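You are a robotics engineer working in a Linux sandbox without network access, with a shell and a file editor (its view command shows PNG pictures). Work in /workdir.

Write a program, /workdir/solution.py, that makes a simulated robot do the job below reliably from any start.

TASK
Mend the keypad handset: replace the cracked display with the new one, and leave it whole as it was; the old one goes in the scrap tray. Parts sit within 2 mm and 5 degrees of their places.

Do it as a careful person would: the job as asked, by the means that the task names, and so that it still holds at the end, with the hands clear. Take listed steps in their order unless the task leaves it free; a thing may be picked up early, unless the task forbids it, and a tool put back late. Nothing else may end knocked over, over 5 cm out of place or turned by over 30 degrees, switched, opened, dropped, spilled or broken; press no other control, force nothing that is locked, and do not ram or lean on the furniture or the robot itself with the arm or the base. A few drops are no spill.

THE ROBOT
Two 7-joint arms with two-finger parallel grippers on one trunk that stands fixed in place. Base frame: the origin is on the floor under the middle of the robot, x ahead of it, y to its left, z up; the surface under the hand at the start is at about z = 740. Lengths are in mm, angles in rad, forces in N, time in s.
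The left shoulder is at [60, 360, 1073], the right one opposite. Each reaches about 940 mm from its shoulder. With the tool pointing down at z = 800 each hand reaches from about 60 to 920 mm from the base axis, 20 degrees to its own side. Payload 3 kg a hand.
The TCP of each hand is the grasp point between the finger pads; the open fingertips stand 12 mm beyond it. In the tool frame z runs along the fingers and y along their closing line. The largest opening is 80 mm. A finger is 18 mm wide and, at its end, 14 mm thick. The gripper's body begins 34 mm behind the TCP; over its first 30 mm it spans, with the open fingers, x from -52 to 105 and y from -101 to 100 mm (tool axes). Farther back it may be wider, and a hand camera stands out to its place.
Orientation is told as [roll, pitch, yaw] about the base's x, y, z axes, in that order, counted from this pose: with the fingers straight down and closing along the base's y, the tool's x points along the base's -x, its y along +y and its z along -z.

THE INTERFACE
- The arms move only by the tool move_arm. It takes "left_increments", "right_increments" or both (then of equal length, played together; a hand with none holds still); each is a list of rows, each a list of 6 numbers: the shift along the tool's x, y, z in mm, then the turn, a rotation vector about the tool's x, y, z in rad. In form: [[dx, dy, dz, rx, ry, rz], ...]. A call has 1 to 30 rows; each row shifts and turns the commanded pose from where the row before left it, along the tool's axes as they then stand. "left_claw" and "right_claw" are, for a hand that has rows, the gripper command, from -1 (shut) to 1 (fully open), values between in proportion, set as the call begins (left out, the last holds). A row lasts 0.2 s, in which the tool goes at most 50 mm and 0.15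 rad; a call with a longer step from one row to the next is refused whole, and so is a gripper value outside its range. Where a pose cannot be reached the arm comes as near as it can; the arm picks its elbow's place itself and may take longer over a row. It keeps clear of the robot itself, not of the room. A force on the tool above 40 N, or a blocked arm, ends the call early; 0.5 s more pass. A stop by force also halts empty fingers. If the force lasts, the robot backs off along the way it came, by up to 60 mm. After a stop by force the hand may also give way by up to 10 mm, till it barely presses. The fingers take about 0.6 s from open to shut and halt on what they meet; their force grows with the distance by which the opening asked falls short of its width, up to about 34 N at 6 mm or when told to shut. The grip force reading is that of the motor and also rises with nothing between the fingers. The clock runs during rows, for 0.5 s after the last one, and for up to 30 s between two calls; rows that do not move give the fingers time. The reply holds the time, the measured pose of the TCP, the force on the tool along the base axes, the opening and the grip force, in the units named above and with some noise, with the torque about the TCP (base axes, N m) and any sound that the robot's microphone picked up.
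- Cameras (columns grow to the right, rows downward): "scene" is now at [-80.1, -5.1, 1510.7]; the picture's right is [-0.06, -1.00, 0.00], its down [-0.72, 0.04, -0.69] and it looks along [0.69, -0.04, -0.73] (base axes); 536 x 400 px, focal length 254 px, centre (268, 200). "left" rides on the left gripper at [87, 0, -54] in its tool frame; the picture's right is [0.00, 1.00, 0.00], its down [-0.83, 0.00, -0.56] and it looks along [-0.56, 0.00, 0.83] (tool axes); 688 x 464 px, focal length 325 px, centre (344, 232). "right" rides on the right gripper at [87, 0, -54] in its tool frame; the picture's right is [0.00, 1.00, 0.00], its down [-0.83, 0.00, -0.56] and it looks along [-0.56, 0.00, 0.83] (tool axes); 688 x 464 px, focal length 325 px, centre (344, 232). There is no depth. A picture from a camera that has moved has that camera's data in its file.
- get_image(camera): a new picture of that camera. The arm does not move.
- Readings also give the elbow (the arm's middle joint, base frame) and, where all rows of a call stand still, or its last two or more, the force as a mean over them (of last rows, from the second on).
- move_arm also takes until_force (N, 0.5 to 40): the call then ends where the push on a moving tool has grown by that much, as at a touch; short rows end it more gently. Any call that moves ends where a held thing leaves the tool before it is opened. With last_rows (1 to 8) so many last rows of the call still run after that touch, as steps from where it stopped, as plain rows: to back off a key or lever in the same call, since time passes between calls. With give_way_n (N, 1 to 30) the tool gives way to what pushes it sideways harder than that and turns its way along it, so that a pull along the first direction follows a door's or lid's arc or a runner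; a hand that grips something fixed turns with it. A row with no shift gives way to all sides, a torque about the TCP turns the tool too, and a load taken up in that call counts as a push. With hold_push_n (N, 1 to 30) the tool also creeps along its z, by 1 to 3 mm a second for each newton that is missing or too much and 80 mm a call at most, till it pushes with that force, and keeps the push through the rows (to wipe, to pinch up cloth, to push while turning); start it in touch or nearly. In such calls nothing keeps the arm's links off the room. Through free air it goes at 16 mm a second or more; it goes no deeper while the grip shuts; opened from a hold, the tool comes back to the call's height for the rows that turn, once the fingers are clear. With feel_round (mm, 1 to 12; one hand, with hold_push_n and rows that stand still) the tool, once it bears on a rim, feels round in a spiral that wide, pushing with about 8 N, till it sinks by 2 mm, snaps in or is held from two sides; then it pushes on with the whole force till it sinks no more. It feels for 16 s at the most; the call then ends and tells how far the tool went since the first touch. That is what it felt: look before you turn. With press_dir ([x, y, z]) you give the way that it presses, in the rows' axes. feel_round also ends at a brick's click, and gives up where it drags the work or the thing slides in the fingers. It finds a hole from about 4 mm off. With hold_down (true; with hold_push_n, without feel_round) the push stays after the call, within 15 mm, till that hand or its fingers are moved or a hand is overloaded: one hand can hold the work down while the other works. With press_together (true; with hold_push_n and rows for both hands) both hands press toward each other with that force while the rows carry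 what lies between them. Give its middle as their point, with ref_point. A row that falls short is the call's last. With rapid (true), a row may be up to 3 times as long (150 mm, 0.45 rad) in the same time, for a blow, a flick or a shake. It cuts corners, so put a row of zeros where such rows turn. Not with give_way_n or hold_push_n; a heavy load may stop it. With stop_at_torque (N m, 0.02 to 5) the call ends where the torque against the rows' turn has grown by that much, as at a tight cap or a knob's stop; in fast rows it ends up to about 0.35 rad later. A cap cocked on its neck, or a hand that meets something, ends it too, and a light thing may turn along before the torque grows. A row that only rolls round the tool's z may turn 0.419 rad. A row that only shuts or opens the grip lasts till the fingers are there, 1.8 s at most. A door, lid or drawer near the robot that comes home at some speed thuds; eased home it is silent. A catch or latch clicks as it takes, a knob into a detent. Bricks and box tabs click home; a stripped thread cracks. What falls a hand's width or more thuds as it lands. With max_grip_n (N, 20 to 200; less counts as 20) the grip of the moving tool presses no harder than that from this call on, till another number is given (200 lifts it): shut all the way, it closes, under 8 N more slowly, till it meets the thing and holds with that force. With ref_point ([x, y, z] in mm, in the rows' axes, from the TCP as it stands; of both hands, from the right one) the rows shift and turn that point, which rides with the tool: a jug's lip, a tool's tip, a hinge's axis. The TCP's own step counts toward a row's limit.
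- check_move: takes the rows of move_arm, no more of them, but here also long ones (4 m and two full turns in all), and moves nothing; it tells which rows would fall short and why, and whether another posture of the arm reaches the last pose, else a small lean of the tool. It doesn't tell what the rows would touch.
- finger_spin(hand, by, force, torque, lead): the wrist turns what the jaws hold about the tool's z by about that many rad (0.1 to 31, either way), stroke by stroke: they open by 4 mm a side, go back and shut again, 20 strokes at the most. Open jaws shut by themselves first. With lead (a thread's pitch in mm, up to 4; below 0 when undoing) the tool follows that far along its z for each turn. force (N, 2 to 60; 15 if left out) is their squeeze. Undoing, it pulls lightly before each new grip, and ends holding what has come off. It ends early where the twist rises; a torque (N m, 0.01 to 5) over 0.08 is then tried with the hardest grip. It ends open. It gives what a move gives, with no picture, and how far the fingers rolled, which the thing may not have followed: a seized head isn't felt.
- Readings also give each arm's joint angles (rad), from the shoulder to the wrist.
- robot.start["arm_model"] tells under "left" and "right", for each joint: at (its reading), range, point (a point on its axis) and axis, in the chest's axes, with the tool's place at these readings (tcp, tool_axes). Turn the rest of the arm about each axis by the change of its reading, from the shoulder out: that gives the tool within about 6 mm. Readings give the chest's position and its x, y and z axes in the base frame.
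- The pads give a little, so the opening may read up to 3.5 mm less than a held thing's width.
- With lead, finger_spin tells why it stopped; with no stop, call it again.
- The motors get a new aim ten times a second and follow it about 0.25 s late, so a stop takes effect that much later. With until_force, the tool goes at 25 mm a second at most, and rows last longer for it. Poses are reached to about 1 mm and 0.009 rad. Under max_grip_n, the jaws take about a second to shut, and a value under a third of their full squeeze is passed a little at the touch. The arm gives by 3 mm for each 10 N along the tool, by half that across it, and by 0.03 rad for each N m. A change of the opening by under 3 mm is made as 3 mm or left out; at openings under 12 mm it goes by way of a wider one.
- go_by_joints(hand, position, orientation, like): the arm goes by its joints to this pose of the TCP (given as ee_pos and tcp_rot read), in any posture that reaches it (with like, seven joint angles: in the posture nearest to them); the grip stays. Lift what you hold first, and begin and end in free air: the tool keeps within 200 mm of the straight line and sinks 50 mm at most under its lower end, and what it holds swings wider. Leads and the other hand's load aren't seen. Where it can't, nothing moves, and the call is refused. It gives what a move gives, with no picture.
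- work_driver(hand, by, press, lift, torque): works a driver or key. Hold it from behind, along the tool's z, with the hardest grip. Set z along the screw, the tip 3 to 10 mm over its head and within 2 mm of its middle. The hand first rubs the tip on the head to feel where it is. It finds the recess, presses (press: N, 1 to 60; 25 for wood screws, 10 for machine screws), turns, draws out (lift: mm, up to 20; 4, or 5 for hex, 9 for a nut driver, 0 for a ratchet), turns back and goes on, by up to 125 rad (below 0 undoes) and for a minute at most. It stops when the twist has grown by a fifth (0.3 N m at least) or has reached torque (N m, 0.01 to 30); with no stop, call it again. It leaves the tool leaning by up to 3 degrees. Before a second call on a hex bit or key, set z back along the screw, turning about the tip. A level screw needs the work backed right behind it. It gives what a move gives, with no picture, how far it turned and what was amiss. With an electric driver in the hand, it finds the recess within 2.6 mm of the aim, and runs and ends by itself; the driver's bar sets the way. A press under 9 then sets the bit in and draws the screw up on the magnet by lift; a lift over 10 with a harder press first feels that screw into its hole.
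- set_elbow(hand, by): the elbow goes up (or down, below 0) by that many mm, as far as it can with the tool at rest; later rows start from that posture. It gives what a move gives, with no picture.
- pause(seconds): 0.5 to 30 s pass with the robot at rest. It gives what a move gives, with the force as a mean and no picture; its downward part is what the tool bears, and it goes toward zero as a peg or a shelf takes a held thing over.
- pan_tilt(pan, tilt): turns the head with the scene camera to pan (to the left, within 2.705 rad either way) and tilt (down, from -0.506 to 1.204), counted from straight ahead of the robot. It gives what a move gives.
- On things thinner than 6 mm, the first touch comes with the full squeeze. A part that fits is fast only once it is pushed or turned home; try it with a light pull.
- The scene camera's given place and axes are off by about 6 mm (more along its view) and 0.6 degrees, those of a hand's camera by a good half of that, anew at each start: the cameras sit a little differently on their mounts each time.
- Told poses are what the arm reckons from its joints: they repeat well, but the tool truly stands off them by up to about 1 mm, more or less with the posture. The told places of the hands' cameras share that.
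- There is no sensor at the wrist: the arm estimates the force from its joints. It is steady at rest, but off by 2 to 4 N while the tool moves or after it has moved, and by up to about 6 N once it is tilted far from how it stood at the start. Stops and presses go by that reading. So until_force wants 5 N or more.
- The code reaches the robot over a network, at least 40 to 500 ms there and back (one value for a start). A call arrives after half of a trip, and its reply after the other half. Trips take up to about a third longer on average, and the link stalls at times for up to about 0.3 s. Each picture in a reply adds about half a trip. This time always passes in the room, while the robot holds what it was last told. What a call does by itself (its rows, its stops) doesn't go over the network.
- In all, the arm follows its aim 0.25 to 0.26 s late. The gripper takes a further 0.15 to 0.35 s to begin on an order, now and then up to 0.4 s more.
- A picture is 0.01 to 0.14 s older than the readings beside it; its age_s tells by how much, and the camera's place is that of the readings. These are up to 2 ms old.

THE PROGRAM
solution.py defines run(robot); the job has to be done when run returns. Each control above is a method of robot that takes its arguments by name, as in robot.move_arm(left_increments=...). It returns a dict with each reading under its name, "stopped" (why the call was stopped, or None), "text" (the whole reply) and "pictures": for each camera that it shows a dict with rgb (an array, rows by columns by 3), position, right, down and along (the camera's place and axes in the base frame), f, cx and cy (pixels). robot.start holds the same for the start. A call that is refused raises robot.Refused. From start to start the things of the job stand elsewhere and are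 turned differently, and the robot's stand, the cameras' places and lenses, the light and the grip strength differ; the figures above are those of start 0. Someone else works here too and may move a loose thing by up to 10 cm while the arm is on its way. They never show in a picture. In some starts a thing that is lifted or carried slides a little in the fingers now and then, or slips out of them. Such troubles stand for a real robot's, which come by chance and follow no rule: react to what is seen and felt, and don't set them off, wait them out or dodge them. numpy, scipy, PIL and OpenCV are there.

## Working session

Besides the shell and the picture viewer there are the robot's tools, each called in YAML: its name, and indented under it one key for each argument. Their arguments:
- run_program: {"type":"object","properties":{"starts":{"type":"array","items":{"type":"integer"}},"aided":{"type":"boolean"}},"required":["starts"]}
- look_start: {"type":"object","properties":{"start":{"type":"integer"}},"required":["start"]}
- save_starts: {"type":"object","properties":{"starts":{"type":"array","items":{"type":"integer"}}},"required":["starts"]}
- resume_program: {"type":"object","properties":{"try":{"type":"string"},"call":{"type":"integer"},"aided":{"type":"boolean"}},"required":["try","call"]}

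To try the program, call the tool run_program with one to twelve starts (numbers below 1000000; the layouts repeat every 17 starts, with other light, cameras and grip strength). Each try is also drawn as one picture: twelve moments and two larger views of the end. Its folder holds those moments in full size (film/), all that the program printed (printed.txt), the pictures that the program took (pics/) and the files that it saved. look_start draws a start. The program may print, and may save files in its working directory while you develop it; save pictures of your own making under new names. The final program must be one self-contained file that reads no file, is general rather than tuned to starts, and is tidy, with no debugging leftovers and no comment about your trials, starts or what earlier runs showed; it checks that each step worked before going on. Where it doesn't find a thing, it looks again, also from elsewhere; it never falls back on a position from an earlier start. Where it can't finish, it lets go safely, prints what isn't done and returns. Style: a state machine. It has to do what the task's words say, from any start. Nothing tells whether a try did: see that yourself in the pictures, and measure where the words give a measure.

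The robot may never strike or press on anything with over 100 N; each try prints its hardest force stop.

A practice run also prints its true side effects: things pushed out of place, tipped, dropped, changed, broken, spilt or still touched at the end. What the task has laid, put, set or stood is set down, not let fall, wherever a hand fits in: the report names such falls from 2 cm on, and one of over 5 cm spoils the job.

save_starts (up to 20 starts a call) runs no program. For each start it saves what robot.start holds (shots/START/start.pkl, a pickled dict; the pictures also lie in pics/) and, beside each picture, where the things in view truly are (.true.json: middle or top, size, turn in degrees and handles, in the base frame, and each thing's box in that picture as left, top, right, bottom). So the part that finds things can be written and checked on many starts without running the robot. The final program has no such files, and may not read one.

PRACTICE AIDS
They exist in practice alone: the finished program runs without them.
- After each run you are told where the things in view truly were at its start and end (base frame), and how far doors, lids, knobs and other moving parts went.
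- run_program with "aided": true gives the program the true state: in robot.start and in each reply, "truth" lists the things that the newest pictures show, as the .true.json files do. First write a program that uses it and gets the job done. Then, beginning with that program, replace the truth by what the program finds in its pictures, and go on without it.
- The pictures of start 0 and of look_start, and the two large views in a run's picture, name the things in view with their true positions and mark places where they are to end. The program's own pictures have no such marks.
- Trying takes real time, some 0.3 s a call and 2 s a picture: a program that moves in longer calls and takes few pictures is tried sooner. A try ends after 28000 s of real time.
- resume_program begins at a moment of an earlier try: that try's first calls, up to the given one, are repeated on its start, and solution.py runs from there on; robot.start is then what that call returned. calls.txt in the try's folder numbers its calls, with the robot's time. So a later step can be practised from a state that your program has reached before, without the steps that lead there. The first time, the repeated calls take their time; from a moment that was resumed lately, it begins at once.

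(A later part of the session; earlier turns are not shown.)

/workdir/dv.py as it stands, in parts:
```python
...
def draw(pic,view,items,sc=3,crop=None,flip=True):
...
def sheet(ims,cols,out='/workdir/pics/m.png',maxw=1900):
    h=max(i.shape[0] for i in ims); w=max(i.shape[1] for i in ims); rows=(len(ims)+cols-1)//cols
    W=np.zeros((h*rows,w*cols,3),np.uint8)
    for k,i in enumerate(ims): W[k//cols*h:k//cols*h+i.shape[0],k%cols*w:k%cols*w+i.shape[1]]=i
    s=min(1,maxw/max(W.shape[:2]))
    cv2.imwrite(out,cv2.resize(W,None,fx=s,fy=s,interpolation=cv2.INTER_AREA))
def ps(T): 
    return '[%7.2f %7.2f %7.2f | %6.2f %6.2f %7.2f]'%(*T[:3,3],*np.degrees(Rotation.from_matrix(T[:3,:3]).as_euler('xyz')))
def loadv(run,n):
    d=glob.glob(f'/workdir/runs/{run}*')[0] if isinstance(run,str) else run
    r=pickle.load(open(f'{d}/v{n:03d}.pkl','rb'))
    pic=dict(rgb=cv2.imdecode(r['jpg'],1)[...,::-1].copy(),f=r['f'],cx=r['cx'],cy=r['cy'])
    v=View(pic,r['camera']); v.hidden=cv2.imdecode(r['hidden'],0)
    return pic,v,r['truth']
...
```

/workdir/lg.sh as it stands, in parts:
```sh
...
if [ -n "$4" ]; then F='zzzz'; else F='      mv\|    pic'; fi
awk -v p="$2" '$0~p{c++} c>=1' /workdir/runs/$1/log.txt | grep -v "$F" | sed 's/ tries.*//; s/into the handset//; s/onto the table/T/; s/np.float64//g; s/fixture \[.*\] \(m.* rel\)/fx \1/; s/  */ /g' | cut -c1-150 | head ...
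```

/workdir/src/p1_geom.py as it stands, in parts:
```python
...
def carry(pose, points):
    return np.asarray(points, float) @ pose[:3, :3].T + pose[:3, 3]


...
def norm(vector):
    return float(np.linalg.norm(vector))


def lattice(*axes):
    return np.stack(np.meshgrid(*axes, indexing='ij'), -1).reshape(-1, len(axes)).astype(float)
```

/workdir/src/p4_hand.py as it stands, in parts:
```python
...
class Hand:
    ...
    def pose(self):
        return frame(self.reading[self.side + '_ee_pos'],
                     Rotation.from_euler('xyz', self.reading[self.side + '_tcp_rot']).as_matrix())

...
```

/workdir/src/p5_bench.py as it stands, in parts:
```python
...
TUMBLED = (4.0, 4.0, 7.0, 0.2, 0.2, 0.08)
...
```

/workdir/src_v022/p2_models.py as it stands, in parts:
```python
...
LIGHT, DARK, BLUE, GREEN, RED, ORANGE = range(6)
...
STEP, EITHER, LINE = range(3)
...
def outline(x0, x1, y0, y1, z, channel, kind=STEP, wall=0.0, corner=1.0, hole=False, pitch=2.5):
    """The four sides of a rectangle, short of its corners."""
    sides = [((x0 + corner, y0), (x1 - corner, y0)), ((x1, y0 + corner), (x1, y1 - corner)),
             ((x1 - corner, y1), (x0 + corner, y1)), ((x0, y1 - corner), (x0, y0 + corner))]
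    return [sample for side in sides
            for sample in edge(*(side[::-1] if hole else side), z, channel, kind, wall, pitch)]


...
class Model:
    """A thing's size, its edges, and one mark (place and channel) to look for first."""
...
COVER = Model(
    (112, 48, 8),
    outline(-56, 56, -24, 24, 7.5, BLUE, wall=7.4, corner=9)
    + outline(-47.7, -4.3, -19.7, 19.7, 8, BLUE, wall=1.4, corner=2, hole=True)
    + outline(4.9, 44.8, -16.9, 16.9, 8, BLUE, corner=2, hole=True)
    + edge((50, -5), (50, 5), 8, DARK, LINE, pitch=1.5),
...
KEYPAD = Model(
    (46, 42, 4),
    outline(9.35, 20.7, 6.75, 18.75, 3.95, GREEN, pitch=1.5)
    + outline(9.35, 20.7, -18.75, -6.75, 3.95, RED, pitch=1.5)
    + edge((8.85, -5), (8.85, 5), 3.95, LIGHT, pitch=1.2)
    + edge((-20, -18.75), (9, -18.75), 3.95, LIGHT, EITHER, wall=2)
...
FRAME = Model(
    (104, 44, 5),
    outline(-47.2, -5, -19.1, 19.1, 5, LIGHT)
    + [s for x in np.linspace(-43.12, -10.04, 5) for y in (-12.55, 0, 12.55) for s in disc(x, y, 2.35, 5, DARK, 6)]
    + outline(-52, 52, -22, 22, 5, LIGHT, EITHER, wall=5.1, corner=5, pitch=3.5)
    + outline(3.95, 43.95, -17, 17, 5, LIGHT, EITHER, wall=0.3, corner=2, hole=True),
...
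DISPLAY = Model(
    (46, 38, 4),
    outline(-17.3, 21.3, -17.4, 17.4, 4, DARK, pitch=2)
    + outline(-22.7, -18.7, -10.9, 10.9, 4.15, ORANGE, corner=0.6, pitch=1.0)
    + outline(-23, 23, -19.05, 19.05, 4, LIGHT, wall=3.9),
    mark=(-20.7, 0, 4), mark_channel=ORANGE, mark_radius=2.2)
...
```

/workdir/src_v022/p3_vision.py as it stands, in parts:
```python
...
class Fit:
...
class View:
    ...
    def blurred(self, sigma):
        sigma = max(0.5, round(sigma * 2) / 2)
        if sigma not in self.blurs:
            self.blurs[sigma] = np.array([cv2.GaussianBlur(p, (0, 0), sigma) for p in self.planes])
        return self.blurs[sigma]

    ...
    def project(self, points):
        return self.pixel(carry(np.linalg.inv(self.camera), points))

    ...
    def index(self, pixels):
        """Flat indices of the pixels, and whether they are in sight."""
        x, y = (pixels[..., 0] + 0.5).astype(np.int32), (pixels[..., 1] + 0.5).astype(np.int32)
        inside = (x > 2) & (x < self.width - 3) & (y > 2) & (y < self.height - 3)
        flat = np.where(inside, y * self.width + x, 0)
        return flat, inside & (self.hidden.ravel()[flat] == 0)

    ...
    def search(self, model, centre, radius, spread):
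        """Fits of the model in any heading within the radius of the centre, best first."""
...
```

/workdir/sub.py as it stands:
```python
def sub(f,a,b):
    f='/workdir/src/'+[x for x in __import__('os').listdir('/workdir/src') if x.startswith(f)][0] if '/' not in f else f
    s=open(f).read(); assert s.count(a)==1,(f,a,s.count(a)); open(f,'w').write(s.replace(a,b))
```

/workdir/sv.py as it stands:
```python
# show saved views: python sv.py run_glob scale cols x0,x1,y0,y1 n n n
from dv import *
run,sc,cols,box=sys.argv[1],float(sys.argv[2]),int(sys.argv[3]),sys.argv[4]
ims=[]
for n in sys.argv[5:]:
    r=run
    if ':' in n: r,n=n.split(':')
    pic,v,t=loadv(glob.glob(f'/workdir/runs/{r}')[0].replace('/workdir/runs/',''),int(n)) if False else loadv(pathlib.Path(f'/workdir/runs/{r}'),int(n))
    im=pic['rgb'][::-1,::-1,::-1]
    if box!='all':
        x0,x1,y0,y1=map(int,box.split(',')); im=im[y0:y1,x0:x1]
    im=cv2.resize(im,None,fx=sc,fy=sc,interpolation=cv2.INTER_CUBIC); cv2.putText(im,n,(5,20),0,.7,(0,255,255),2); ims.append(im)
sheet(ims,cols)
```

```bash
cd /workdir; awk '/STATE turn_over/{c++} c>=1' runs/024_start0/log.txt | sed 's/np.float64//g' | cut -c1-190 | head -56; grep -n "STATE\|pic\|TRUTH" runs/024_start0/log.txt | cut -c1-80 | awk '/turn_over/{c++} c>=2' | tr '\n' ';' | sed 's/  */ /g' | cut -c1-3000
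```

```text
STATE turn_over front cover onto the table tries 1 mis 0 cpu 6
      mv r 11  t 39.5 [663.6, -85.8, 939.1] [-0.2  0.6  0. ] F [0.4, 2.1, -1.0] gap 47.4 el -292 
      mv r 23  t 44.7 [470.1, -13.7, 940.4] [89.7 -0.1  0.1] F [-2.8, 2.0, -1.7] gap 47.4 el -427 
      mv l 15 {'left_claw': 0.55} t 48.3 [496.5, 64.0, 939.8] [-89.9   0.1   0. ] F [-1.4, -1.0, -1.6] gap 62.1 el 266 
    pic 8 left
        TRUTH front cover [470.0, -4.0, 940.0] 29.0 90
      mv l 6  t 50.2 [495.6, 17.1, 939.8] [-89.9   0.1   0. ] F [-0.7, -0.7, -2.0] gap 62.1 el 252 
      mv l 6 {'until_force': 10.0} t 52.0 [495.9, 2.6, 939.5] [-89.9   0.1   0. ] F [-1.8, -0.1, -1.5] gap 62.1 el 248 
      mv l 5 {'left_claw': 0.23} t 54.0 [495.9, 2.6, 939.7] [-89.9   0.1   0. ] F [-2.1, -0.6, -0.5] gap 49.1 el 248 
      mv l 5 {'left_claw': 0.12} t 55.9 [495.9, 2.6, 940.2] [-90.   0.   0.] F [-1.8, -0.4, -0.7] gap 47.4 el 248 
      mv l 5 {'left_claw': -1.0} t 57.5 [496.0, 2.6, 939.9] [-90.    0.1   0. ] F [-1.7, -0.6, 1.1] gap 47.3 el 248 
      mv r 5 {'right_claw': 0.55} t 59.5 [470.2, -13.5, 940.3] [89.6  0.   0.1] F [-0.6, 2.5, -0.6] gap 61.5 el -427 
      mv r 6  t 61.4 [470.4, -73.7, 940.2] [89.6  0.1  0.4] F [-2.3, 2.3, -1.8] gap 61.5 el -445 
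      mv r 15 {'right_claw': 1.0} t 64.9 [370.8, -359.3, 1093.6] [0.  0.2 0. ] F [0.6, 4.1, -0.7] gap 79.6 el -120 
      mv l 21  t 69.7 [471.1, 0.1, 940.1] [0.2 0.  0. ] F [0.7, 0.2, -0.9] gap 47.3 el 243 
STATE lay_down front cover onto the table tries 1 mis 0 cpu 6
      mv l 14  t 73.2 [494.8, -40.5, 783.6] [ 0.2 -0.1  0. ] F [-1.0, 1.2, 1.2] gap 47.3 el 139 
    pic 9 left
        TRUTH front cover [469.0, -40.0, 777.0] 180.0 180
    held True [-26.00 -0.07 -10.60 | 0.0 0.0 -0.1] m0.41 s0.90 n2
      mv l 7 {'until_force': 10.0} t 75.5 [494.4, -39.9, 756.9] [ 0.2 -0.1  0. ] F [-1.0, 0.1, 1.5] gap 47.3 el 132 
      mv l 12 {'until_force': 5.0} t 77.7 [494.8, -40.0, 752.5] [ 0.1 -0.1  0. ] F [0.3, -0.1, 1.8] gap 47.3 el 131 stopped in row 8 (left hand): the force on the tool changed by as much as 
      mv l 5 {'left_claw': 0.23} t 79.2 [494.8, -39.8, 752.5] [ 0.1 -0.1  0. ] F [0.3, -0.3, 1.4] gap 49.3 el 131 
      mv l 5 {'left_claw': 0.43} t 81.0 [494.8, -39.9, 752.5] [ 0.1 -0.1  0. ] F [0.2, -0.3, 1.3] gap 57.3 el 131 
      mv l 3  t 82.2 [494.6, -40.0, 762.3] [ 0.1 -0.1  0. ] F [0.2, 0.5, -1.6] gap 57.3 el 134 
      mv l 4  t 83.6 [495.0, -40.2, 784.4] [ 0.1 -0.1  0. ] F [0.8, -1.1, -3.0] gap 57.3 el 142 
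    pic 10 left
        TRUTH front cover [469.0, -40.0, 744.0] 180.0 180
      mv l 2  t 84.7 [494.4, -40.4, 818.9] [ 0.2 -0.1  0. ] F [0.5, -0.2, -1.9] gap 57.3 el 156 
      mv l 5 {'left_claw': 1.0} t 86.3 [430.3, -39.8, 879.8] [0.  0.2 0.1] F [-1.0, 0.0, -0.5] gap 80.1 el 203 
    pic 11 left
      mv l 7 {'left_claw': 1.0} t 88.4 [441.4, -59.2, 870.2] [ 0.2  0.3 34.5] F [0.5, 1.8, -1.5] gap 80.1 el 173 
    pic 12 left
      mv l 7 {'left_claw': 1.0} t 90.5 [386.5, -39.6, 960.2] [-0.1 -0.1  0. ] F [0.1, 0.3, -2.5] gap 80.1 el 274 
    pic 13 left
STATE next_step front cover onto the table tries 1 mis 0 cpu 6
STATE find keypad onto the table tries 0 mis 0 cpu 6
STATE choose_grip keypad onto the table tries 0 mis 0 cpu 6
    grip ('left', '[637.55 -85.80 787.29 | 0.2 0.3 0.1]', 38, 50, (0.0), 647)
      mv l 10 {'left_claw': 0.25} t 93.3 [637.0, -85.6, 820.1] [ 0.   0.  -0.1] F [-0.2, 0.1, 0.2] gap 50.0 el 130 
    pic 14 left
    fixture [663.69 -84.80 739.85 | 0.1 0.2 0.2] m0.82 s0.95 n1 
    spot keypad True [637.68 -84.81 773.99 | -0.3 0.4 0.0] m0.97 s1.00 n1 rel [-0.12 0.12 0.06 | -0.3 0.2 -0.1] err 0.18 0.06 0.28
    grip ('left', '[637.77 -84.75 787.69 | -0.3 0.4 0.0]', 38, 50, (0.0), 646)
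STATE grasp keypad onto the table tries 1 mis 0 cpu 7
      mv l 5 {'left_claw': 0.25} t 95.2 [637.0, -85.5, 820.1] [ 0.   0.  -0.1] F [-0.2, 0.1, 0.2] gap 50.0 el 130 
      mv l 2  t 96.2 [637.9, -85.1, 807.6] [0.  0.5 0. ] F [0.6, -0.4, 0.4] gap 50.0 el 126 
      mv l 5 {'until_force': 10.0} t 97.8 [637.6, -85.4, 789.4] [0.  0.6 0. ] F [-0.5, 0.1, 1.3] gap 50.0 el 124 
      mv l 3  t 99.0 [637.5, -85.2, 787.4] [0.  0.5 0. ] F [0.3, 0.5, 1.4] gap 50.0 el 124 
      mv l 5 {'left_claw': -0.03} t 100.8 [637.5, -85.3, 787.8] [0.  0.5 0. ] F [0.9, 0.1, 1.0] gap 38.9 el 125 
      mv l 5 {'left_claw': -0.12} t 102.4 [638.2, -84.9, 788.0] [-0.1  0.5  0. ] F [0.5, 0.0, -0.9] gap 37.1 el 125 
      mv l 5 {'left_claw': -1.0} t 104.1 [638.2, -84.9, 788.0] [-0.1  0.5  0. ] F [0.5, 0.0, -0.9] gap 36.7 el 125 
      mv l 6  t 105.9 [638.0, -85.1, 796.2] [0.  0.5 0. ] F [0.2, 1.4, -2.2] gap 36.7 el 125 
    pic 15 left
        TRUTH keypad [638.0, -85.0, 785.0] 0.0 0
    held True [-0.05 0.00 -14.17 | 0.1 -0.6 0.1] m0.95 s0.90 n1
100:STATE turn_over keypad onto the table tries 1 mis 0 cpu 7;104: pic 16 right;105: TRUTH keypad [470.0, 3.0, 940.0] 106.0 90;115:STATE lay_down keypad onto the table tries 1 mis 0 cpu 7;117: pic 17 right;118: TRUTH keypad [649.0, -233.0, 789.0] 164.0 180;126: pic 18 right;127: TRUTH keypad [649.0, -234.0, 742.0] 164.0 180;130: pic 19 right;132: pic 20 right;134: pic 21 right;135:STATE next_step keypad onto the table tries 1 mis 0 cpu 7;136:STATE find display frame onto the table tries 0 mis 0 cpu 7;137:STATE choose_grip display frame onto the table tries 0 mis 0 cpu 7;141: pic 22 right;145:STATE grasp display frame onto the table tries 1 mis 0 cpu 8;154: pic 23 right;155: TRUTH display frame [664.0, -85.0, 781.0] 0.0 0;157:STATE turn_over display frame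 onto the table tries 1 mis 0 cpu 8;161: pic 24 left;162: TRUTH display frame [470.0, -3.0, 941.0] 35.0 90;172:STATE lay_down display frame onto the table tries 1 mis 0 cpu 8;174: pic 25 left;175: TRUTH display frame [498.0, 63.0, 775.0] 180.0 180;183: pic 26 left;184: TRUTH display frame [498.0, 63.0, 743.0] 180.0 180;187: pic 27 left;189: pic 28 left;191: pic 29 left;192:STATE next_step display frame onto the table tries 1 mis 0 cpu 8;193:STATE find cracked display into the scrap tray tries 0 mis 0 cpu 8;195: pic 30 left;197:STATE choose_grip cracked display into the scrap tray tries 0 mis 0 cpu 9;201: pic 31 left;205:STATE grasp cracked display into the scrap tray tries 1 mis 0 cpu 9;216: pic 32 left;217: TRUTH cracked display [688.0, -85.0, 780.0] 0.0 0;219:STATE turn_over cracked display into the scrap tray tries 1 mis 0 cpu 9;223: pic 33 right;224: TRUTH cracked display [469.0, 1.0, 940.0] 209.0 90;234:STATE lay_down cracked display into the scrap tray tries 1 mis 0 cpu 9;236: pic 34 right;237: TRUTH cracked display [528.0, 170.0, 777.0] 165.0 179;245: pic 35 right;248: pic 36 right;250: pic 37 right;252: pic 38 right;253:STATE finish cracked display into the scrap tray tries 1 mis 0 cpu 10;
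```

View /workdir/runs/024_start0/film.png

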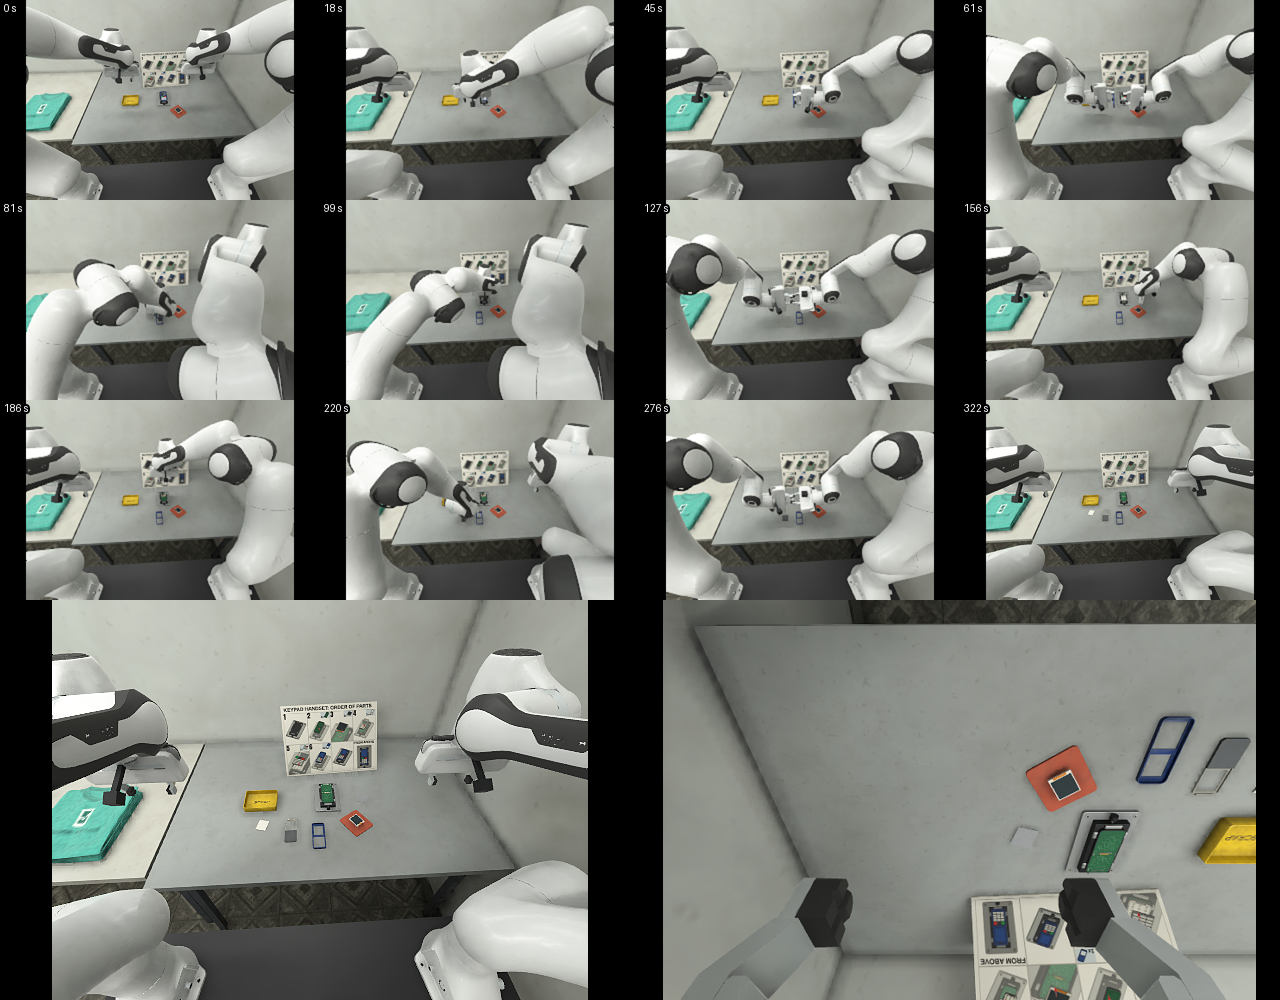

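```bash
cd /workdir; python sv.py 024_start0 2 3 200,490,130,380 10 11 12 26 27 28 18 19 20 35 36 37
```

```text
(no output)
```

View /workdir/pics/m.png

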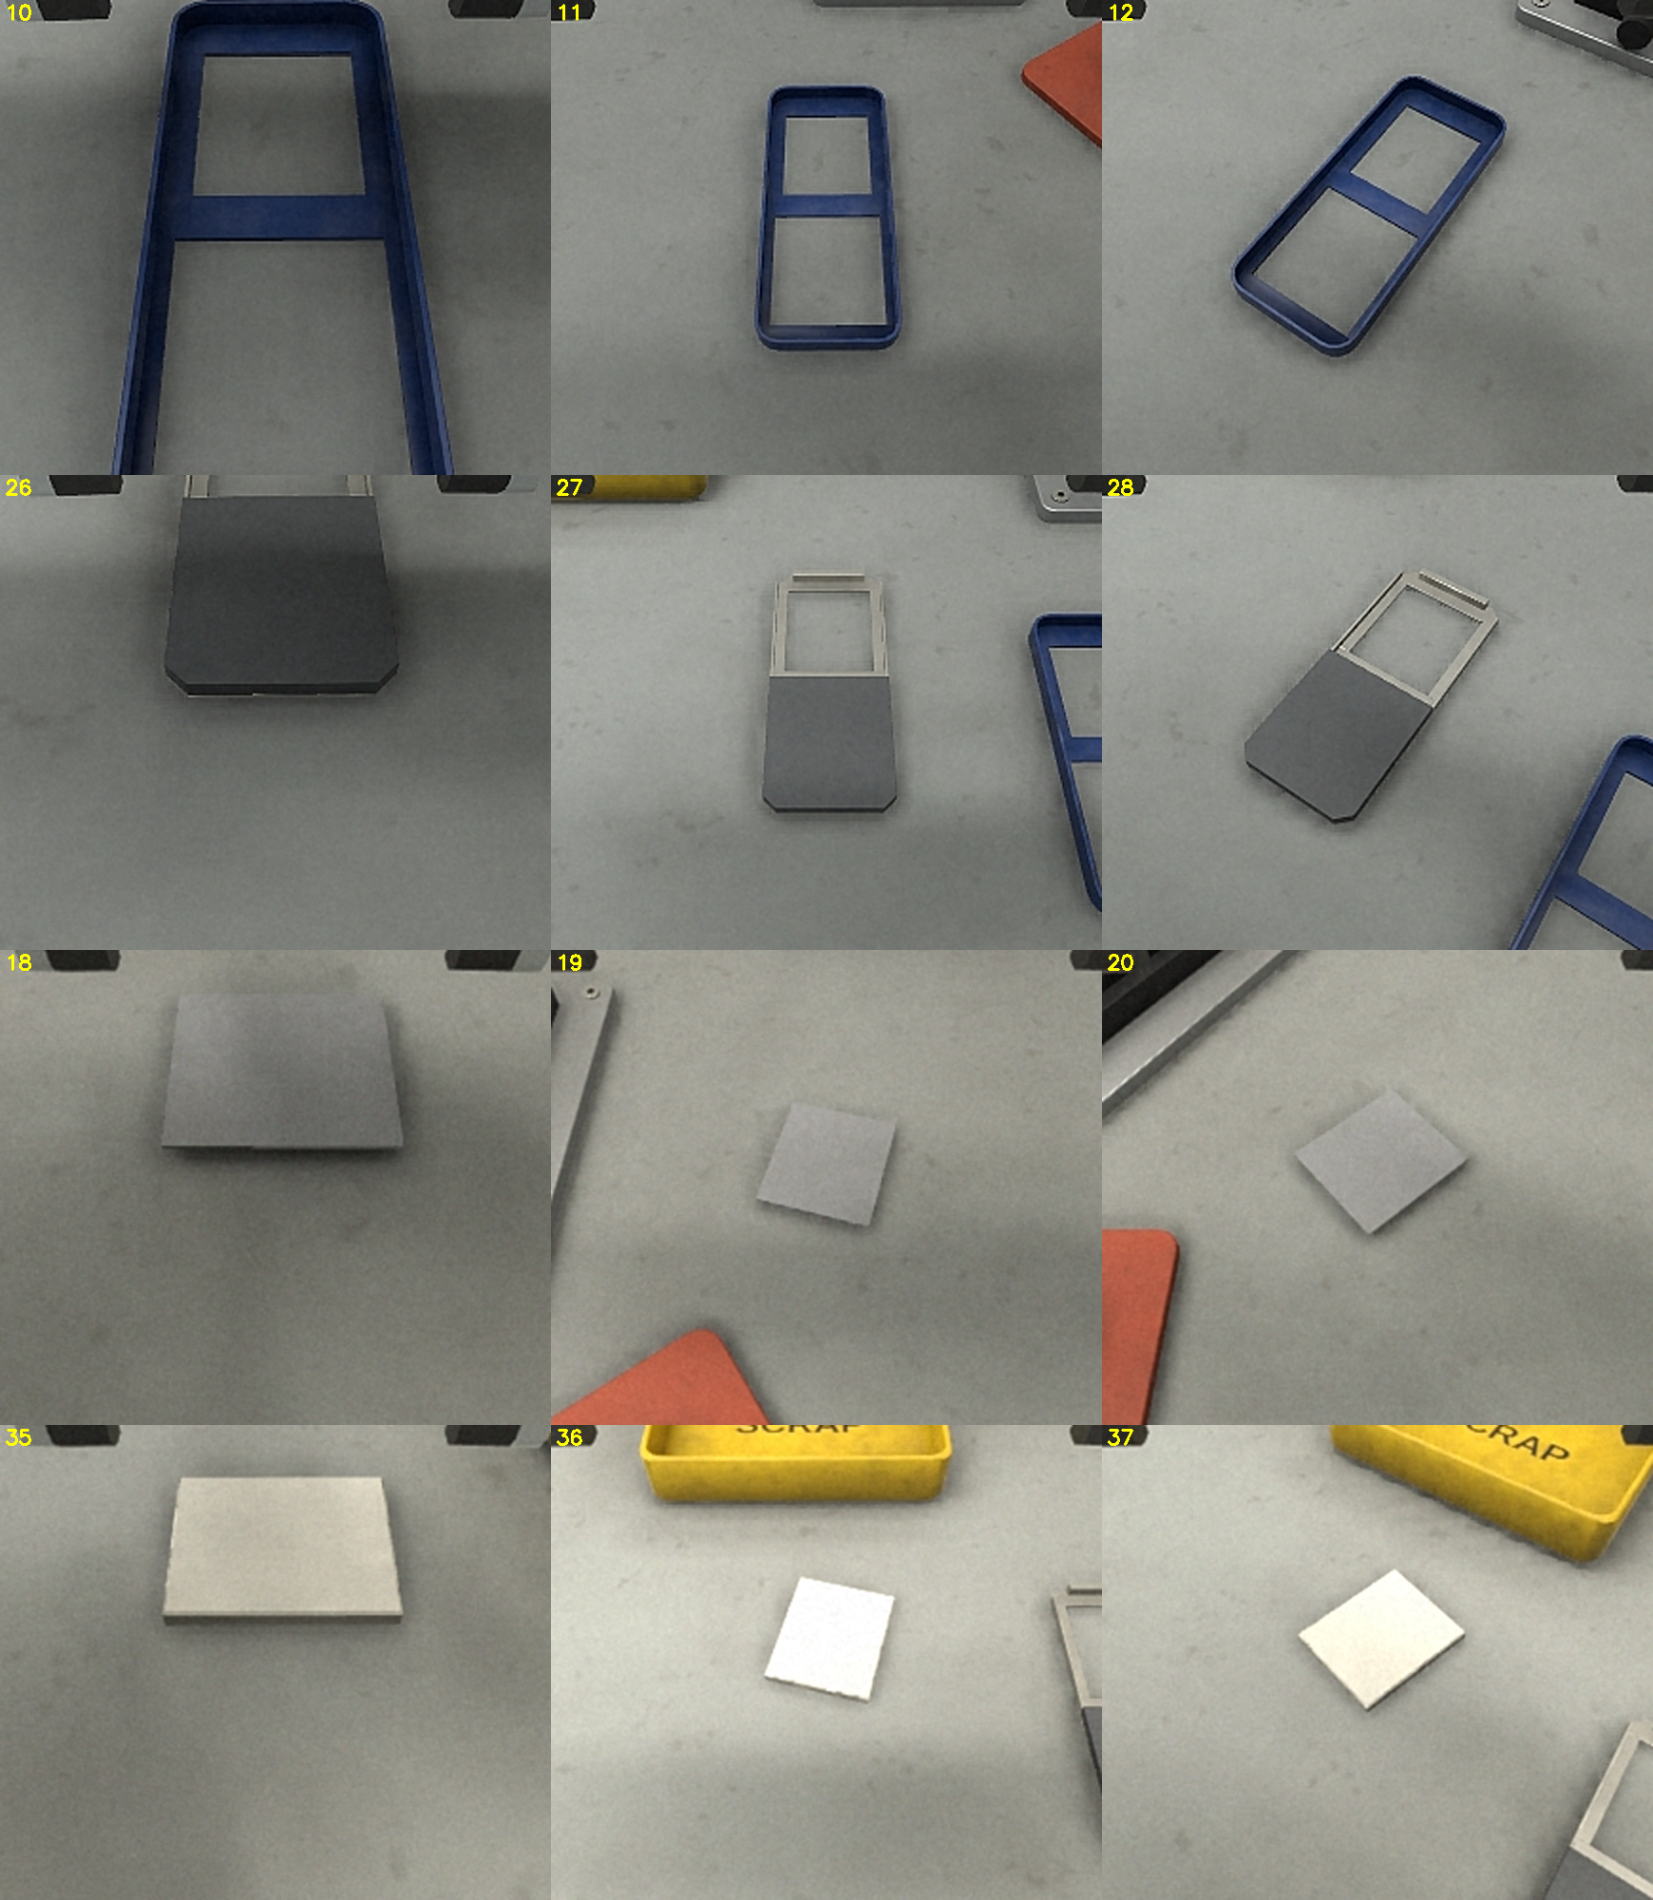

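```bash
cd /workdir; python - <<'E'
from sub import sub
sub('p2', """FIXTURE_EDGES = (
""", """COVER_BACK = Model(
    COVER.size,
    outline(-56, 56, -24, 24, 8, BLUE, wall=7.4, corner=9)
    + outline(-47.7, -4.3, -19.7, 19.7, 1.2, BLUE, corner=2, hole=True)
    + outline(4.9, 44.8, -16.9, 16.9, 1.2, BLUE, corner=2, hole=True),
    mark=(0, 0, 1), mark_channel=BLUE, mark_radius=4.5)

KEYPAD_BACK = Model(
    KEYPAD.size,
    outline(-23, 23, -21, 21, 4, LIGHT, EITHER, pitch=2) + outline(-23, 23, -21, 21, 4, BLUE, pitch=4),
    mark=(0, 0, 4), mark_channel=BLUE, mark_radius=16)

FRAME_BACK = Model(
    FRAME.size,
    outline(-52, 0, -22, 22, 5, DARK, wall=4.5, corner=4, pitch=1.5)
    + outline(3.95, 43.95, -17, 17, 0.5, LIGHT, EITHER, corner=2, hole=True),
    mark=(-26, 0, 5), mark_channel=DARK, mark_radius=16)

DISPLAY_BACK = Model(
    DISPLAY.size, outline(-23, 23, -19.05, 19.05, 4, LIGHT, pitch=1.5),
    mark=(0, 0, 4), mark_channel=LIGHT, mark_radius=16)

FIXTURE_EDGES = (
""")
E
grep -n "STATE\|pic\|TRUTH" runs/024_start3/log.txt | cut -c1-80 | awk '/turn_over/{c++} c>=1' | grep -v STATE| tr '\n' ';' | sed 's/  */ /g; s/[0-9]*: //g' | cut -c1-2000
cat > b1.py <<'E'
from dv import *
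M={'front cover':(COVER,COVER_BACK),'keypad':(KEYPAD,KEYPAD_BACK),'display frame':(FRAME,FRAME_BACK),'cracked display':(DISPLAY,DISPLAY_BACK)}
cases=[('024_start0','front cover',[10,11,12,13]),('024_start0','keypad',[18,19,20,21]),('024_start0','display frame',[26,27,28,29]),('024_start0','cracked display',[35,36,37,38]),
('023_start202','keypad',[64,66,67,69]),('023_start205','cracked display',[21,22,23,24])]
ims=[]
for r,name,ns in cases:
    for n in ns:
        pic,v,t=loadv(r,n); c=np.array(t[name][0],float); f,b=M[name]
        if name=='cracked display' and r=='024_start0': c=np.array([528,170,742.])
        out=[]
        for m in (f,b):
            t0=time.time()
            fits=v.search(m,(c[0]+20,c[1]-15,743),130,TUMBLED)
            out.append(' | '.join('m%.2f q%.2f d%.0f'%(x.match,x.merit,norm((x.pose[:3,3]-c)[:2])) for x in fits[:3]))
        print(r,name,n,'FACE',out[0],'  BACK',out[1],ps(fits[0].pose) if fits else '','%.1fs'%(time.time()-t0))
        if fits: ims.append(draw(pic,v,[(b,fits[0].pose)],3,'auto'))
sheet([cv2.resize(i,None,fx=380/max(i.shape[:2]),fy=380/max(i.shape[:2])) for i in ims],5)
E
python b1.py
```

```text
pic 4 right;TRUTH front cover [469.0, 3.0, 940.0] 259.0 90;pic 5 right;TRUTH front cover [478.0, 187.0, 744.0] -72.0 0;pic 6 right;pic 7 right;TRUTH keypad [638.0, 15.0, 785.0] 0.0 0;pic 8 left;TRUTH keypad [470.0, -3.0, 941.0] 174.0 90;pic 9 left;TRUTH keypad [499.0, 14.0, 776.0] 195.0 179;pic 10 left;pic 11 left;pic 12 left;pic 13 left;pic 14 left;pic 15 left;pic 16 right;pic 17 right;pic 18 right;pic 19 right;pic 20 right;pic 21 right;pic 22 left;pic 23 left;pic 24 left;pic 25 right;pic 26 left;pic 27 left;pic 28 left;pic 29 left;pic 30 left;
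024_start0 front cover 10 FACE    BACK m0.98 q0.82 d1 | m0.70 q0.52 d52 [ 469.49  -39.65  739.31 |   0.05  -0.15    0.11] 0.9s
024_start0 front cover 11 FACE m0.80 q0.62 d4 | m0.58 q0.49 d4   BACK m0.99 q0.91 d1 | m0.58 q0.54 d1 [ 469.17  -39.38  740.23 |  -0.20   0.24    0.11] 0.9s
024_start0 front cover 12 FACE m0.59 q0.55 d4 | m0.66 q0.55 d5   BACK m0.83 q0.76 d3 | m0.83 q0.76 d3 | m0.59 q0.56 d4 [ 471.00  -37.25  736.45 |  -2.46  -1.76   -0.72] 0.8s
024_start0 front cover 13 FACE m0.87 q0.71 d5 | m0.61 q0.54 d5   BACK m0.95 q0.89 d1 | m0.60 q0.54 d1 [ 468.39  -39.03  741.06 |  -0.26   0.27    0.03] 0.8s
024_start0 keypad 18 FACE    BACK m0.56 q0.50 d1 | m0.56 q0.50 d1 | m0.56 q0.50 d1 [ 649.59 -235.11  739.63 |  -0.26   1.51  -15.44] 0.7s
024_start0 keypad 19 FACE    BACK m0.70 q0.66 d1 | m0.70 q0.66 d1 | m0.63 q0.53 d3 [ 649.23 -234.60  737.91 |  -0.38  -0.30  -15.50] 0.7s
024_start0 keypad 20 FACE    BACK m0.71 q0.69 d1 | m0.71 q0.69 d1 | m0.65 q0.57 d6 [ 649.28 -234.64  738.27 |   0.56   0.08  164.31] 0.7s
024_start0 keypad 21 FACE    BACK m0.72 q0.67 d1 | m0.71 q0.67 d1 | m0.71 q0.67 d1 [ 649.53 -234.54  736.75 |   0.41  -0.24  164.51] 0.7s
024_start0 display frame 26 FACE    BACK m0.80 q0.72 d0 | m0.80 q0.72 d0 | m0.80 q0.72 d0 [ 498.44   63.18  740.82 |   0.06   0.12    0.01] 0.8s
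024_start0 display frame 27 FACE    BACK m0.63 q0.58 d102 | m0.55 q0.49 d130 | m0.55 q0.49 d130 [ 453.52  -28.42  761.36 |   0.78  -0.61    0.27] 0.7s
024_start0 display frame 28 FACE    BACK m0.63 q0.53 d193 | m0.65 q0.53 d203 [ 632.47  -74.77  747.23 |   1.59   4.88   -0.01] 0.8s
024_start0 display frame 29 FACE    BACK m0.60 q0.53 d193 [ 616.80  -89.66  743.82 | -25.60  15.05  -34.78] 0.7s
024_start0 cracked display 35 FACE    BACK m0.99 q0.93 d1 | m0.99 q0.93 d1 | m0.99 q0.93 d1 [ 529.16  169.75  738.78 |   0.05   0.24  -14.85] 0.7s
024_start0 cracked display 36 FACE    BACK m1.00 q0.97 d0 | m1.00 q0.97 d0 | m1.00 q0.97 d0 [ 527.96  170.11  738.88 |  -0.24  -0.30  -15.15] 0.6s
024_start0 cracked display 37 FACE m0.55 q0.46 d120   BACK m1.00 q0.98 d1 | m1.00 q0.98 d1 | m1.00 q0.98 d1 [ 528.51  169.55  738.30 |   0.28   0.11  164.81] 0.6s
024_start0 cracked display 38 FACE m0.59 q0.50 d123   BACK m1.00 q0.98 d1 | m1.00 q0.98 d1 | m1.00 q0.98 d1 [ 528.61  170.05  737.11 |  -0.52  -0.24  -15.32] 0.6s
023_start202 keypad 64 FACE    BACK   0.4s
023_start202 keypad 66 FACE    BACK   0.5s
023_start202 keypad 67 FACE    BACK m0.65 q0.54 d156 | m0.65 q0.54 d156 [ 720.01 -224.03  763.77 | -14.22  19.14  -13.79] 0.5s
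023_start202 keypad 69 FACE    BACK   0.4s
023_start205 cracked display 21 FACE    BACK m1.00 q0.93 d2 | m1.00 q0.93 d2 | m1.00 q0.93 d2 [ 598.56  210.68  742.36 |   0.06   0.12 -163.77] 0.6s
023_start205 cracked display 22 FACE    BACK m1.00 q0.93 d3 | m1.00 q0.93 d3 | m1.00 q0.93 d3 [ 599.86  211.04  741.08 |  -0.23   0.70 -163.57] 0.6s
023_start205 cracked display 23 FACE    BACK m1.00 q0.96 d1 | m1.00 q0.96 d1 | m1.00 q0.96 d1 [ 598.01  210.72  742.54 |  -0.52   0.17   16.29] 0.6s
023_start205 cracked display 24 FACE m0.56 q0.50 d72   BACK m0.99 q0.95 d2 | m0.99 q0.95 d2 | m0.99 q0.95 d2 [ 598.55  210.56  743.49 |  -0.15   0.26 -163.68] 0.6s
```

```bash
cd /workdir; awk '/STATE turn_over/{c++} c>=1' runs/024_start3/log.txt | sed 's/np.float64//g' | cut -c1-190 | head -24; grep STATE runs/024_start3/log.txt | cut -d' ' -f2,3 | tr '\n' ';'; awk '/STATE lay_down keypad/{c++} c>=1' runs/024_start3/log.txt | sed 's/np.float64//g' | cut -c1-190 | head -24
```

```text
STATE turn_over front cover onto the table tries 1 mis 0 cpu 4
      mv l 11  t 27.8 [665.3, 15.3, 940.3] [0.2 0.3 0.7] F [-0.5, -0.1, -1.9] gap 47.6 el 261 
      mv l 23  t 33.0 [470.7, 14.0, 940.4] [-90.    0.   -0.3] F [-0.4, -1.0, -2.0] gap 47.6 el 483 
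      mv r 15 {'right_claw': 0.55} t 36.7 [444.7, -63.0, 939.5] [89.7  0.1  0. ] F [2.1, -1.8, 0.2] gap 62.0 el -279 
    pic 4 right
        TRUTH front cover [469.0, 3.0, 940.0] 259.0 90
      mv r 6  t 38.8 [443.8, -16.8, 940.0] [90.2  0.2  0. ] F [0.0, -1.3, 0.2] gap 62.0 el -263 
      mv r 6 {'until_force': 10.0} t 40.9 [444.0, -3.1, 940.2] [90.2  0.2  0. ] F [1.5, -1.1, -0.2] gap 62.0 el -253 
      mv r 5 {'right_claw': 0.23} t 42.9 [444.0, -3.1, 940.1] [90.2  0.2  0. ] F [1.7, -1.1, -1.3] gap 49.1 el -253 
      mv r 5 {'right_claw': 0.12} t 45.0 [443.9, -3.0, 939.6] [90.2  0.1  0. ] F [1.9, -1.1, -0.2] gap 47.6 el -253 
      mv r 5 {'right_claw': -1.0} t 46.6 [443.9, -3.0, 939.5] [90.2  0.1  0. ] F [1.8, -1.1, -0.3] gap 47.5 el -254 
      mv l 5 {'left_claw': 0.55} t 48.7 [470.6, 13.6, 940.5] [-89.9   0.1  -0.3] F [0.1, -0.8, -1.4] gap 61.6 el 483 
      mv l 7  t 50.7 [470.1, 73.9, 940.3] [-89.9   0.1  -0.3] F [-0.7, -1.9, -1.5] gap 61.6 el 504 
      mv l 15 {'left_claw': 1.0} t 54.4 [369.6, 359.9, 1092.7] [-0.1  0.1 -0.1] F [0.4, -1.3, 0.2] gap 79.6 el 549 
      mv r 21  t 56.7 [455.2, -1.8, 941.2] [51.3 -0.2  0. ] F [0.5, -1.3, 0.6] gap 12.3 el -284 stopped in row 10 (right hand): the held thing left the tool; the commanded heard: thud
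STATE lost front cover onto the table tries 1 mis 0 cpu 4
      mv r 3  t 58.0 [454.9, -1.8, 966.3] [51.3 -0.2  0. ] F [1.3, -0.6, -0.1] gap 0.0 el -302 
STATE find front cover onto the table tries 1 mis 0 cpu 4
      mv r 9 {'right_claw': 1.0} t 60.4 [442.6, 7.2, 880.1] [ 0.  -0.2 -0.2] F [0.3, -0.3, 1.4] gap 80.0 el -217 
    pic 5 right
        TRUTH front cover [478.0, 187.0, 744.0] -72.0 0
    spot front cover True [478.99 188.67 738.24 | 0.3 1.0 -71.6] m0.83 s0.92 n14 
STATE judge front cover onto the table tries 1 mis 0 cpu 5
STATE next_step front cover onto the table tries 1 mis 0 cpu 5
survey front;measure_fixture front;choose_grip front;grasp front;turn_over front;lost front;find front;judge front;next_step front;find keypad;choose_grip keypad;grasp keypad;turn_over keypad;lay_down keypad;next_step keypad;find display;choose_grip display;grasp display;turn_over display;lay_down display;next_step display;find cracked;choose_grip cracked;grasp cracked;turn_over cracked;lay_down cracked;finish cracked;STATE lay_down keypad onto the table tries 1 mis 0 cpu 6
      mv l 20  t 119.0 [499.3, 15.5, 784.7] [ -0.3   0.1 -74.5] F [0.2, 0.1, -1.0] gap 44.9 el 263 
    pic 9 left
        TRUTH keypad [499.0, 14.0, 776.0] 195.0 179
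    held True [-0.34 -0.56 -11.00 | 0.2 -0.2 90.0] m0.17 s0.94 n2
      mv l 7 {'until_force': 10.0} t 121.4 [498.8, 15.3, 757.3] [ -0.3   0.1 -74.5] F [0.4, -0.4, -0.7] gap 44.9 el 255 
      mv l 12 {'until_force': 5.0} t 123.6 [499.3, 14.9, 753.0] [ -0.3   0.1 -74.5] F [1.0, 0.9, 0.5] gap 44.9 el 255 stopped in row 8 (left hand): the force on the tool changed by as much a
      mv l 5 {'left_claw': 0.18} t 125.3 [499.2, 14.9, 753.0] [ -0.3   0.1 -74.5] F [1.1, 0.7, 0.0] gap 46.9 el 255 
      mv l 5 {'left_claw': 0.37} t 127.2 [499.2, 14.9, 753.0] [ -0.3   0.1 -74.5] F [0.9, 0.6, 0.3] gap 54.9 el 255 
      mv l 3  t 128.4 [498.8, 15.1, 762.3] [ -0.3   0.1 -74.5] F [0.1, -1.2, -2.6] gap 54.9 el 257 
      mv l 4  t 129.9 [498.5, 16.0, 784.4] [ -0.3   0.1 -74.5] F [-0.2, -0.1, -0.3] gap 54.9 el 264 
    pic 10 left
      mv l 2  t 131.2 [498.9, 16.0, 819.4] [ -0.3   0.  -74.5] F [0.0, 0.3, -1.7] gap 54.9 el 274 
      mv l 13 {'left_claw': 1.0} t 134.4 [460.1, 14.8, 880.4] [-0.1 -0.2  0.1] F [1.3, -0.9, -1.0] gap 80.0 el 271 
    pic 11 left
      mv l 7 {'left_claw': 1.0} t 136.8 [471.4, -3.1, 870.2] [-0.1  0.  34.4] F [0.8, -0.3, -0.8] gap 80.0 el 253 
    pic 12 left
      mv l 7 {'left_claw': 1.0} t 139.1 [416.0, 15.6, 960.4] [ 0.1 -0.1 -0.1] F [0.0, -0.3, -0.4] gap 80.0 el 302 
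    pic 13 left
STATE next_step keypad onto the table tries 1 mis 0 cpu 6
STATE find display frame onto the table tries 0 mis 0 cpu 6
STATE choose_grip display frame onto the table tries 0 mis 0 cpu 6
    grip ('left', '[664.81 16.44 782.52 | 0.0 -0.0 0.4]', 44, 56, (0.0), 613)
      mv l 8 {'left_claw': 0.4} t 141.6 [665.0, 16.5, 821.0] [-0.1  0.   0.4] F [-0.3, -0.3, -0.8] gap 55.9 el 237 
```

```bash
cd /workdir; python - <<'E'
from sub import sub
sub('p3', """class Fit:
    pose: np.ndarray
""", """class Fit:
    model: Model
    pose: np.ndarray
""")
sub('p3', """        return Fit(pose, weight @ (miss < 0.9), seen.mean(), weight @ np.exp(-(miss / 0.7) ** 2) * seen.mean() ** 0.5)
""", """        merit = weight @ np.exp(-(miss / 0.7) ** 2) * seen.mean() ** 0.5
        return Fit(model, pose, weight @ (miss < 0.9), seen.mean(), merit)
""")
sub('p3', """        pixels = np.argwhere(strength > 0.006)[:, ::-1]
""", """        if model.blank is not None:
            strength = strength * (strength > 0.8 * cv2.dilate(strength, np.ones((round(2 * sigma) + 1,) * 2)))
        pixels = np.argwhere(strength > 0.004)[:, ::-1]
""")
sub('p3', """    def shows_cracks(self, pose):
""", """    def mottling(self, model, pose):
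        \"\"\"How far the shade of a model's blank patch departs from an even slope, as a share of its mean.\"\"\"
        spots = lattice(np.linspace(-1, 1, 21), np.linspace(-1, 1, 21), [1])
        pixels = self.project(carry(pose, spots * (*model.blank, 0) + model.mark))
        flat, seen = self.index(pixels)
        shades = self.blurred(1)[LIGHT].ravel()[flat[seen]]
        rest = shades - spots[seen] @ np.linalg.lstsq(spots[seen], shades, rcond=None)[0]
        return rest.std() / shades.mean()

    def shows_cracks(self, pose):
""")
sub('p2', """    \"\"\"A thing's size, its edges, and one mark (place and channel) to look for first.\"\"\"

    def __init__(self, size, samples, mark=(0, 0, 0), mark_channel=DARK, mark_radius=2.0, grain=1.0):
""", """    \"\"\"A thing's size, its edges, and one mark (place and channel) to look for first.

    Where the mark is a plain patch, blank is half its length and width.
    \"\"\"

    def __init__(self, size, samples, mark=(0, 0, 0), mark_channel=DARK, mark_radius=2.0, grain=1.0,
                 blank=None, width=None):
""")
sub('p2', """        self.grain = grain
""", """        self.grain, self.blank = grain, blank
        self.width = width or self.size[1]      # between the pads
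""")
sub('p2', "mark_channel=RED, mark_radius=5.0)", "mark_channel=RED, mark_radius=5.0, width=38)")
sub('p2', "mark=(0, 0, 4), mark_channel=BLUE, mark_radius=16)", "mark=(0, 0, 4), mark_channel=BLUE, mark_radius=16, blank=(20, 18))")
sub('p2', "mark_channel=DARK, mark_radius=16)", "mark_channel=DARK, mark_radius=16, blank=(22, 18))")
sub('p2', "mark_channel=LIGHT, mark_radius=16)", "mark_channel=LIGHT, mark_radius=16, blank=(20.5, 16))")
E
sed -i "s/'m%.2f q%.2f d%.0f'%(x.match,x.merit,norm((x.pose\[:3,3\]-c)\[:2\]))/'m%.2f q%.2f d%.0f p%.3f'%(x.match,x.merit,norm((x.pose[:3,3]-c)[:2]),v.mottling(m,x.pose) if m.blank else 0)/; s/fits\[:3\]/fits[:2]/" b1.py
sed -i "s/^cases=\[('024_start0','front cover',\[10,11,12,13\]),/cases=[('024_start3','keypad',[10,11,12,13]),/" b1.py; python b1.py
```

```text
024_start3 keypad 10 FACE    BACK m0.61 q0.58 d1 p0.055 | m0.61 q0.58 d1 p0.055 [ 499.66   13.09  739.74 |   0.06   0.22   15.72] 0.6s
024_start3 keypad 11 FACE    BACK m0.66 q0.62 d2 p0.011 | m0.66 q0.62 d2 p0.011 [ 500.63   14.08  738.21 |   0.32  -0.55   15.75] 0.6s
024_start3 keypad 12 FACE    BACK m0.67 q0.65 d1 p0.015 | m0.67 q0.65 d1 p0.015 [ 499.38   14.86  738.68 |  -0.03  -0.55   15.66] 0.6s
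024_start3 keypad 13 FACE    BACK m0.67 q0.64 d3 p0.009 | m0.67 q0.64 d2 p0.009 [ 501.71   14.23  737.05 |   0.13   0.52 -164.50] 0.5s
024_start0 keypad 18 FACE    BACK m0.56 q0.50 d1 p0.042 | m0.56 q0.50 d1 p0.042 [ 649.59 -235.11  739.63 |  -0.26   1.51  -15.44] 0.6s
024_start0 keypad 19 FACE    BACK m0.70 q0.66 d1 p0.012 | m0.70 q0.66 d1 p0.012 [ 649.23 -234.60  737.91 |  -0.38  -0.30  -15.50] 0.6s
024_start0 keypad 20 FACE    BACK m0.71 q0.69 d1 p0.017 | m0.71 q0.69 d1 p0.017 [ 649.28 -234.64  738.27 |   0.56   0.08  164.31] 0.6s
024_start0 keypad 21 FACE    BACK m0.72 q0.67 d1 p0.008 | m0.71 q0.67 d1 p0.008 [ 649.53 -234.54  736.75 |   0.41  -0.24  164.51] 0.6s
024_start0 display frame 26 FACE    BACK m0.81 q0.72 d0 p0.083 | m0.80 q0.72 d0 p0.083 [ 498.44   63.18  740.82 |   0.07   0.12    0.02] 0.8s
024_start0 display frame 27 FACE    BACK m0.63 q0.58 d102 p0.274 | m0.74 q0.57 d147 p0.083 [ 453.52  -28.42  761.36 |   0.78  -0.61    0.27] 0.7s
024_start0 display frame 28 FACE    BACK m0.63 q0.53 d193 p0.738 [ 632.47  -74.77  747.23 |   1.59   4.88   -0.01] 0.6s
024_start0 display frame 29 FACE    BACK   0.6s
024_start0 cracked display 35 FACE    BACK m0.99 q0.93 d1 p0.024 | m0.99 q0.93 d1 p0.024 [ 529.16  169.75  738.78 |   0.05   0.24  -14.85] 0.6s
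024_start0 cracked display 36 FACE    BACK m1.00 q0.97 d0 p0.003 | m1.00 q0.97 d0 p0.003 [ 527.96  170.11  738.88 |  -0.24  -0.30  -15.15] 0.6s
024_start0 cracked display 37 FACE m0.55 q0.46 d120 p0.000   BACK m1.00 q0.98 d1 p0.006 | m1.00 q0.98 d1 p0.006 [ 528.51  169.55  738.30 |   0.28   0.11  164.81] 0.6s
024_start0 cracked display 38 FACE m0.59 q0.50 d123 p0.000   BACK m1.00 q0.98 d1 p0.004 | m1.00 q0.98 d1 p0.004 [ 528.61  170.05  737.11 |  -0.52  -0.24  -15.32] 0.6s
023_start202 keypad 64 FACE    BACK m0.68 q0.66 d0 p0.021 | m0.68 q0.66 d0 p0.021 [ 641.19  -89.27  738.56 |   0.51  -1.59   11.55] 0.5s
023_start202 keypad 66 FACE    BACK m0.68 q0.66 d0 p0.022 | m0.68 q0.66 d0 p0.022 [ 641.36  -89.13  739.66 |   1.01  -0.13   11.53] 0.6s
023_start202 keypad 67 FACE    BACK m0.68 q0.67 d1 p0.010 | m0.68 q0.67 d1 p0.010 [ 641.59  -89.19  737.10 |   0.33  -0.39   11.59] 0.6s
023_start202 keypad 69 FACE    BACK m0.66 q0.63 d0 p0.012 | m0.66 q0.63 d0 p0.012 [ 640.57  -88.94  739.54 |  -0.17  -0.04   11.44] 0.6s
023_start205 cracked display 21 FACE    BACK m1.00 q0.93 d2 p0.011 | m1.00 q0.93 d2 p0.011 [ 598.56  210.68  742.36 |   0.06   0.12 -163.77] 0.6s
023_start205 cracked display 22 FACE    BACK m1.00 q0.93 d3 p0.015 | m1.00 q0.93 d3 p0.015 [ 599.86  211.04  741.08 |  -0.23   0.70 -163.57] 0.6s
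023_start205 cracked display 23 FACE    BACK m1.00 q0.96 d1 p0.009 | m1.00 q0.96 d1 p0.009 [ 598.01  210.72  742.54 |  -0.52   0.17   16.29] 0.6s
023_start205 cracked display 24 FACE m0.56 q0.50 d72 p0.000   BACK m0.99 q0.95 d2 p0.010 | m0.99 q0.95 d2 p0.010 [ 598.55  210.56  743.49 |  -0.15   0.26 -163.68] 0.6s
```

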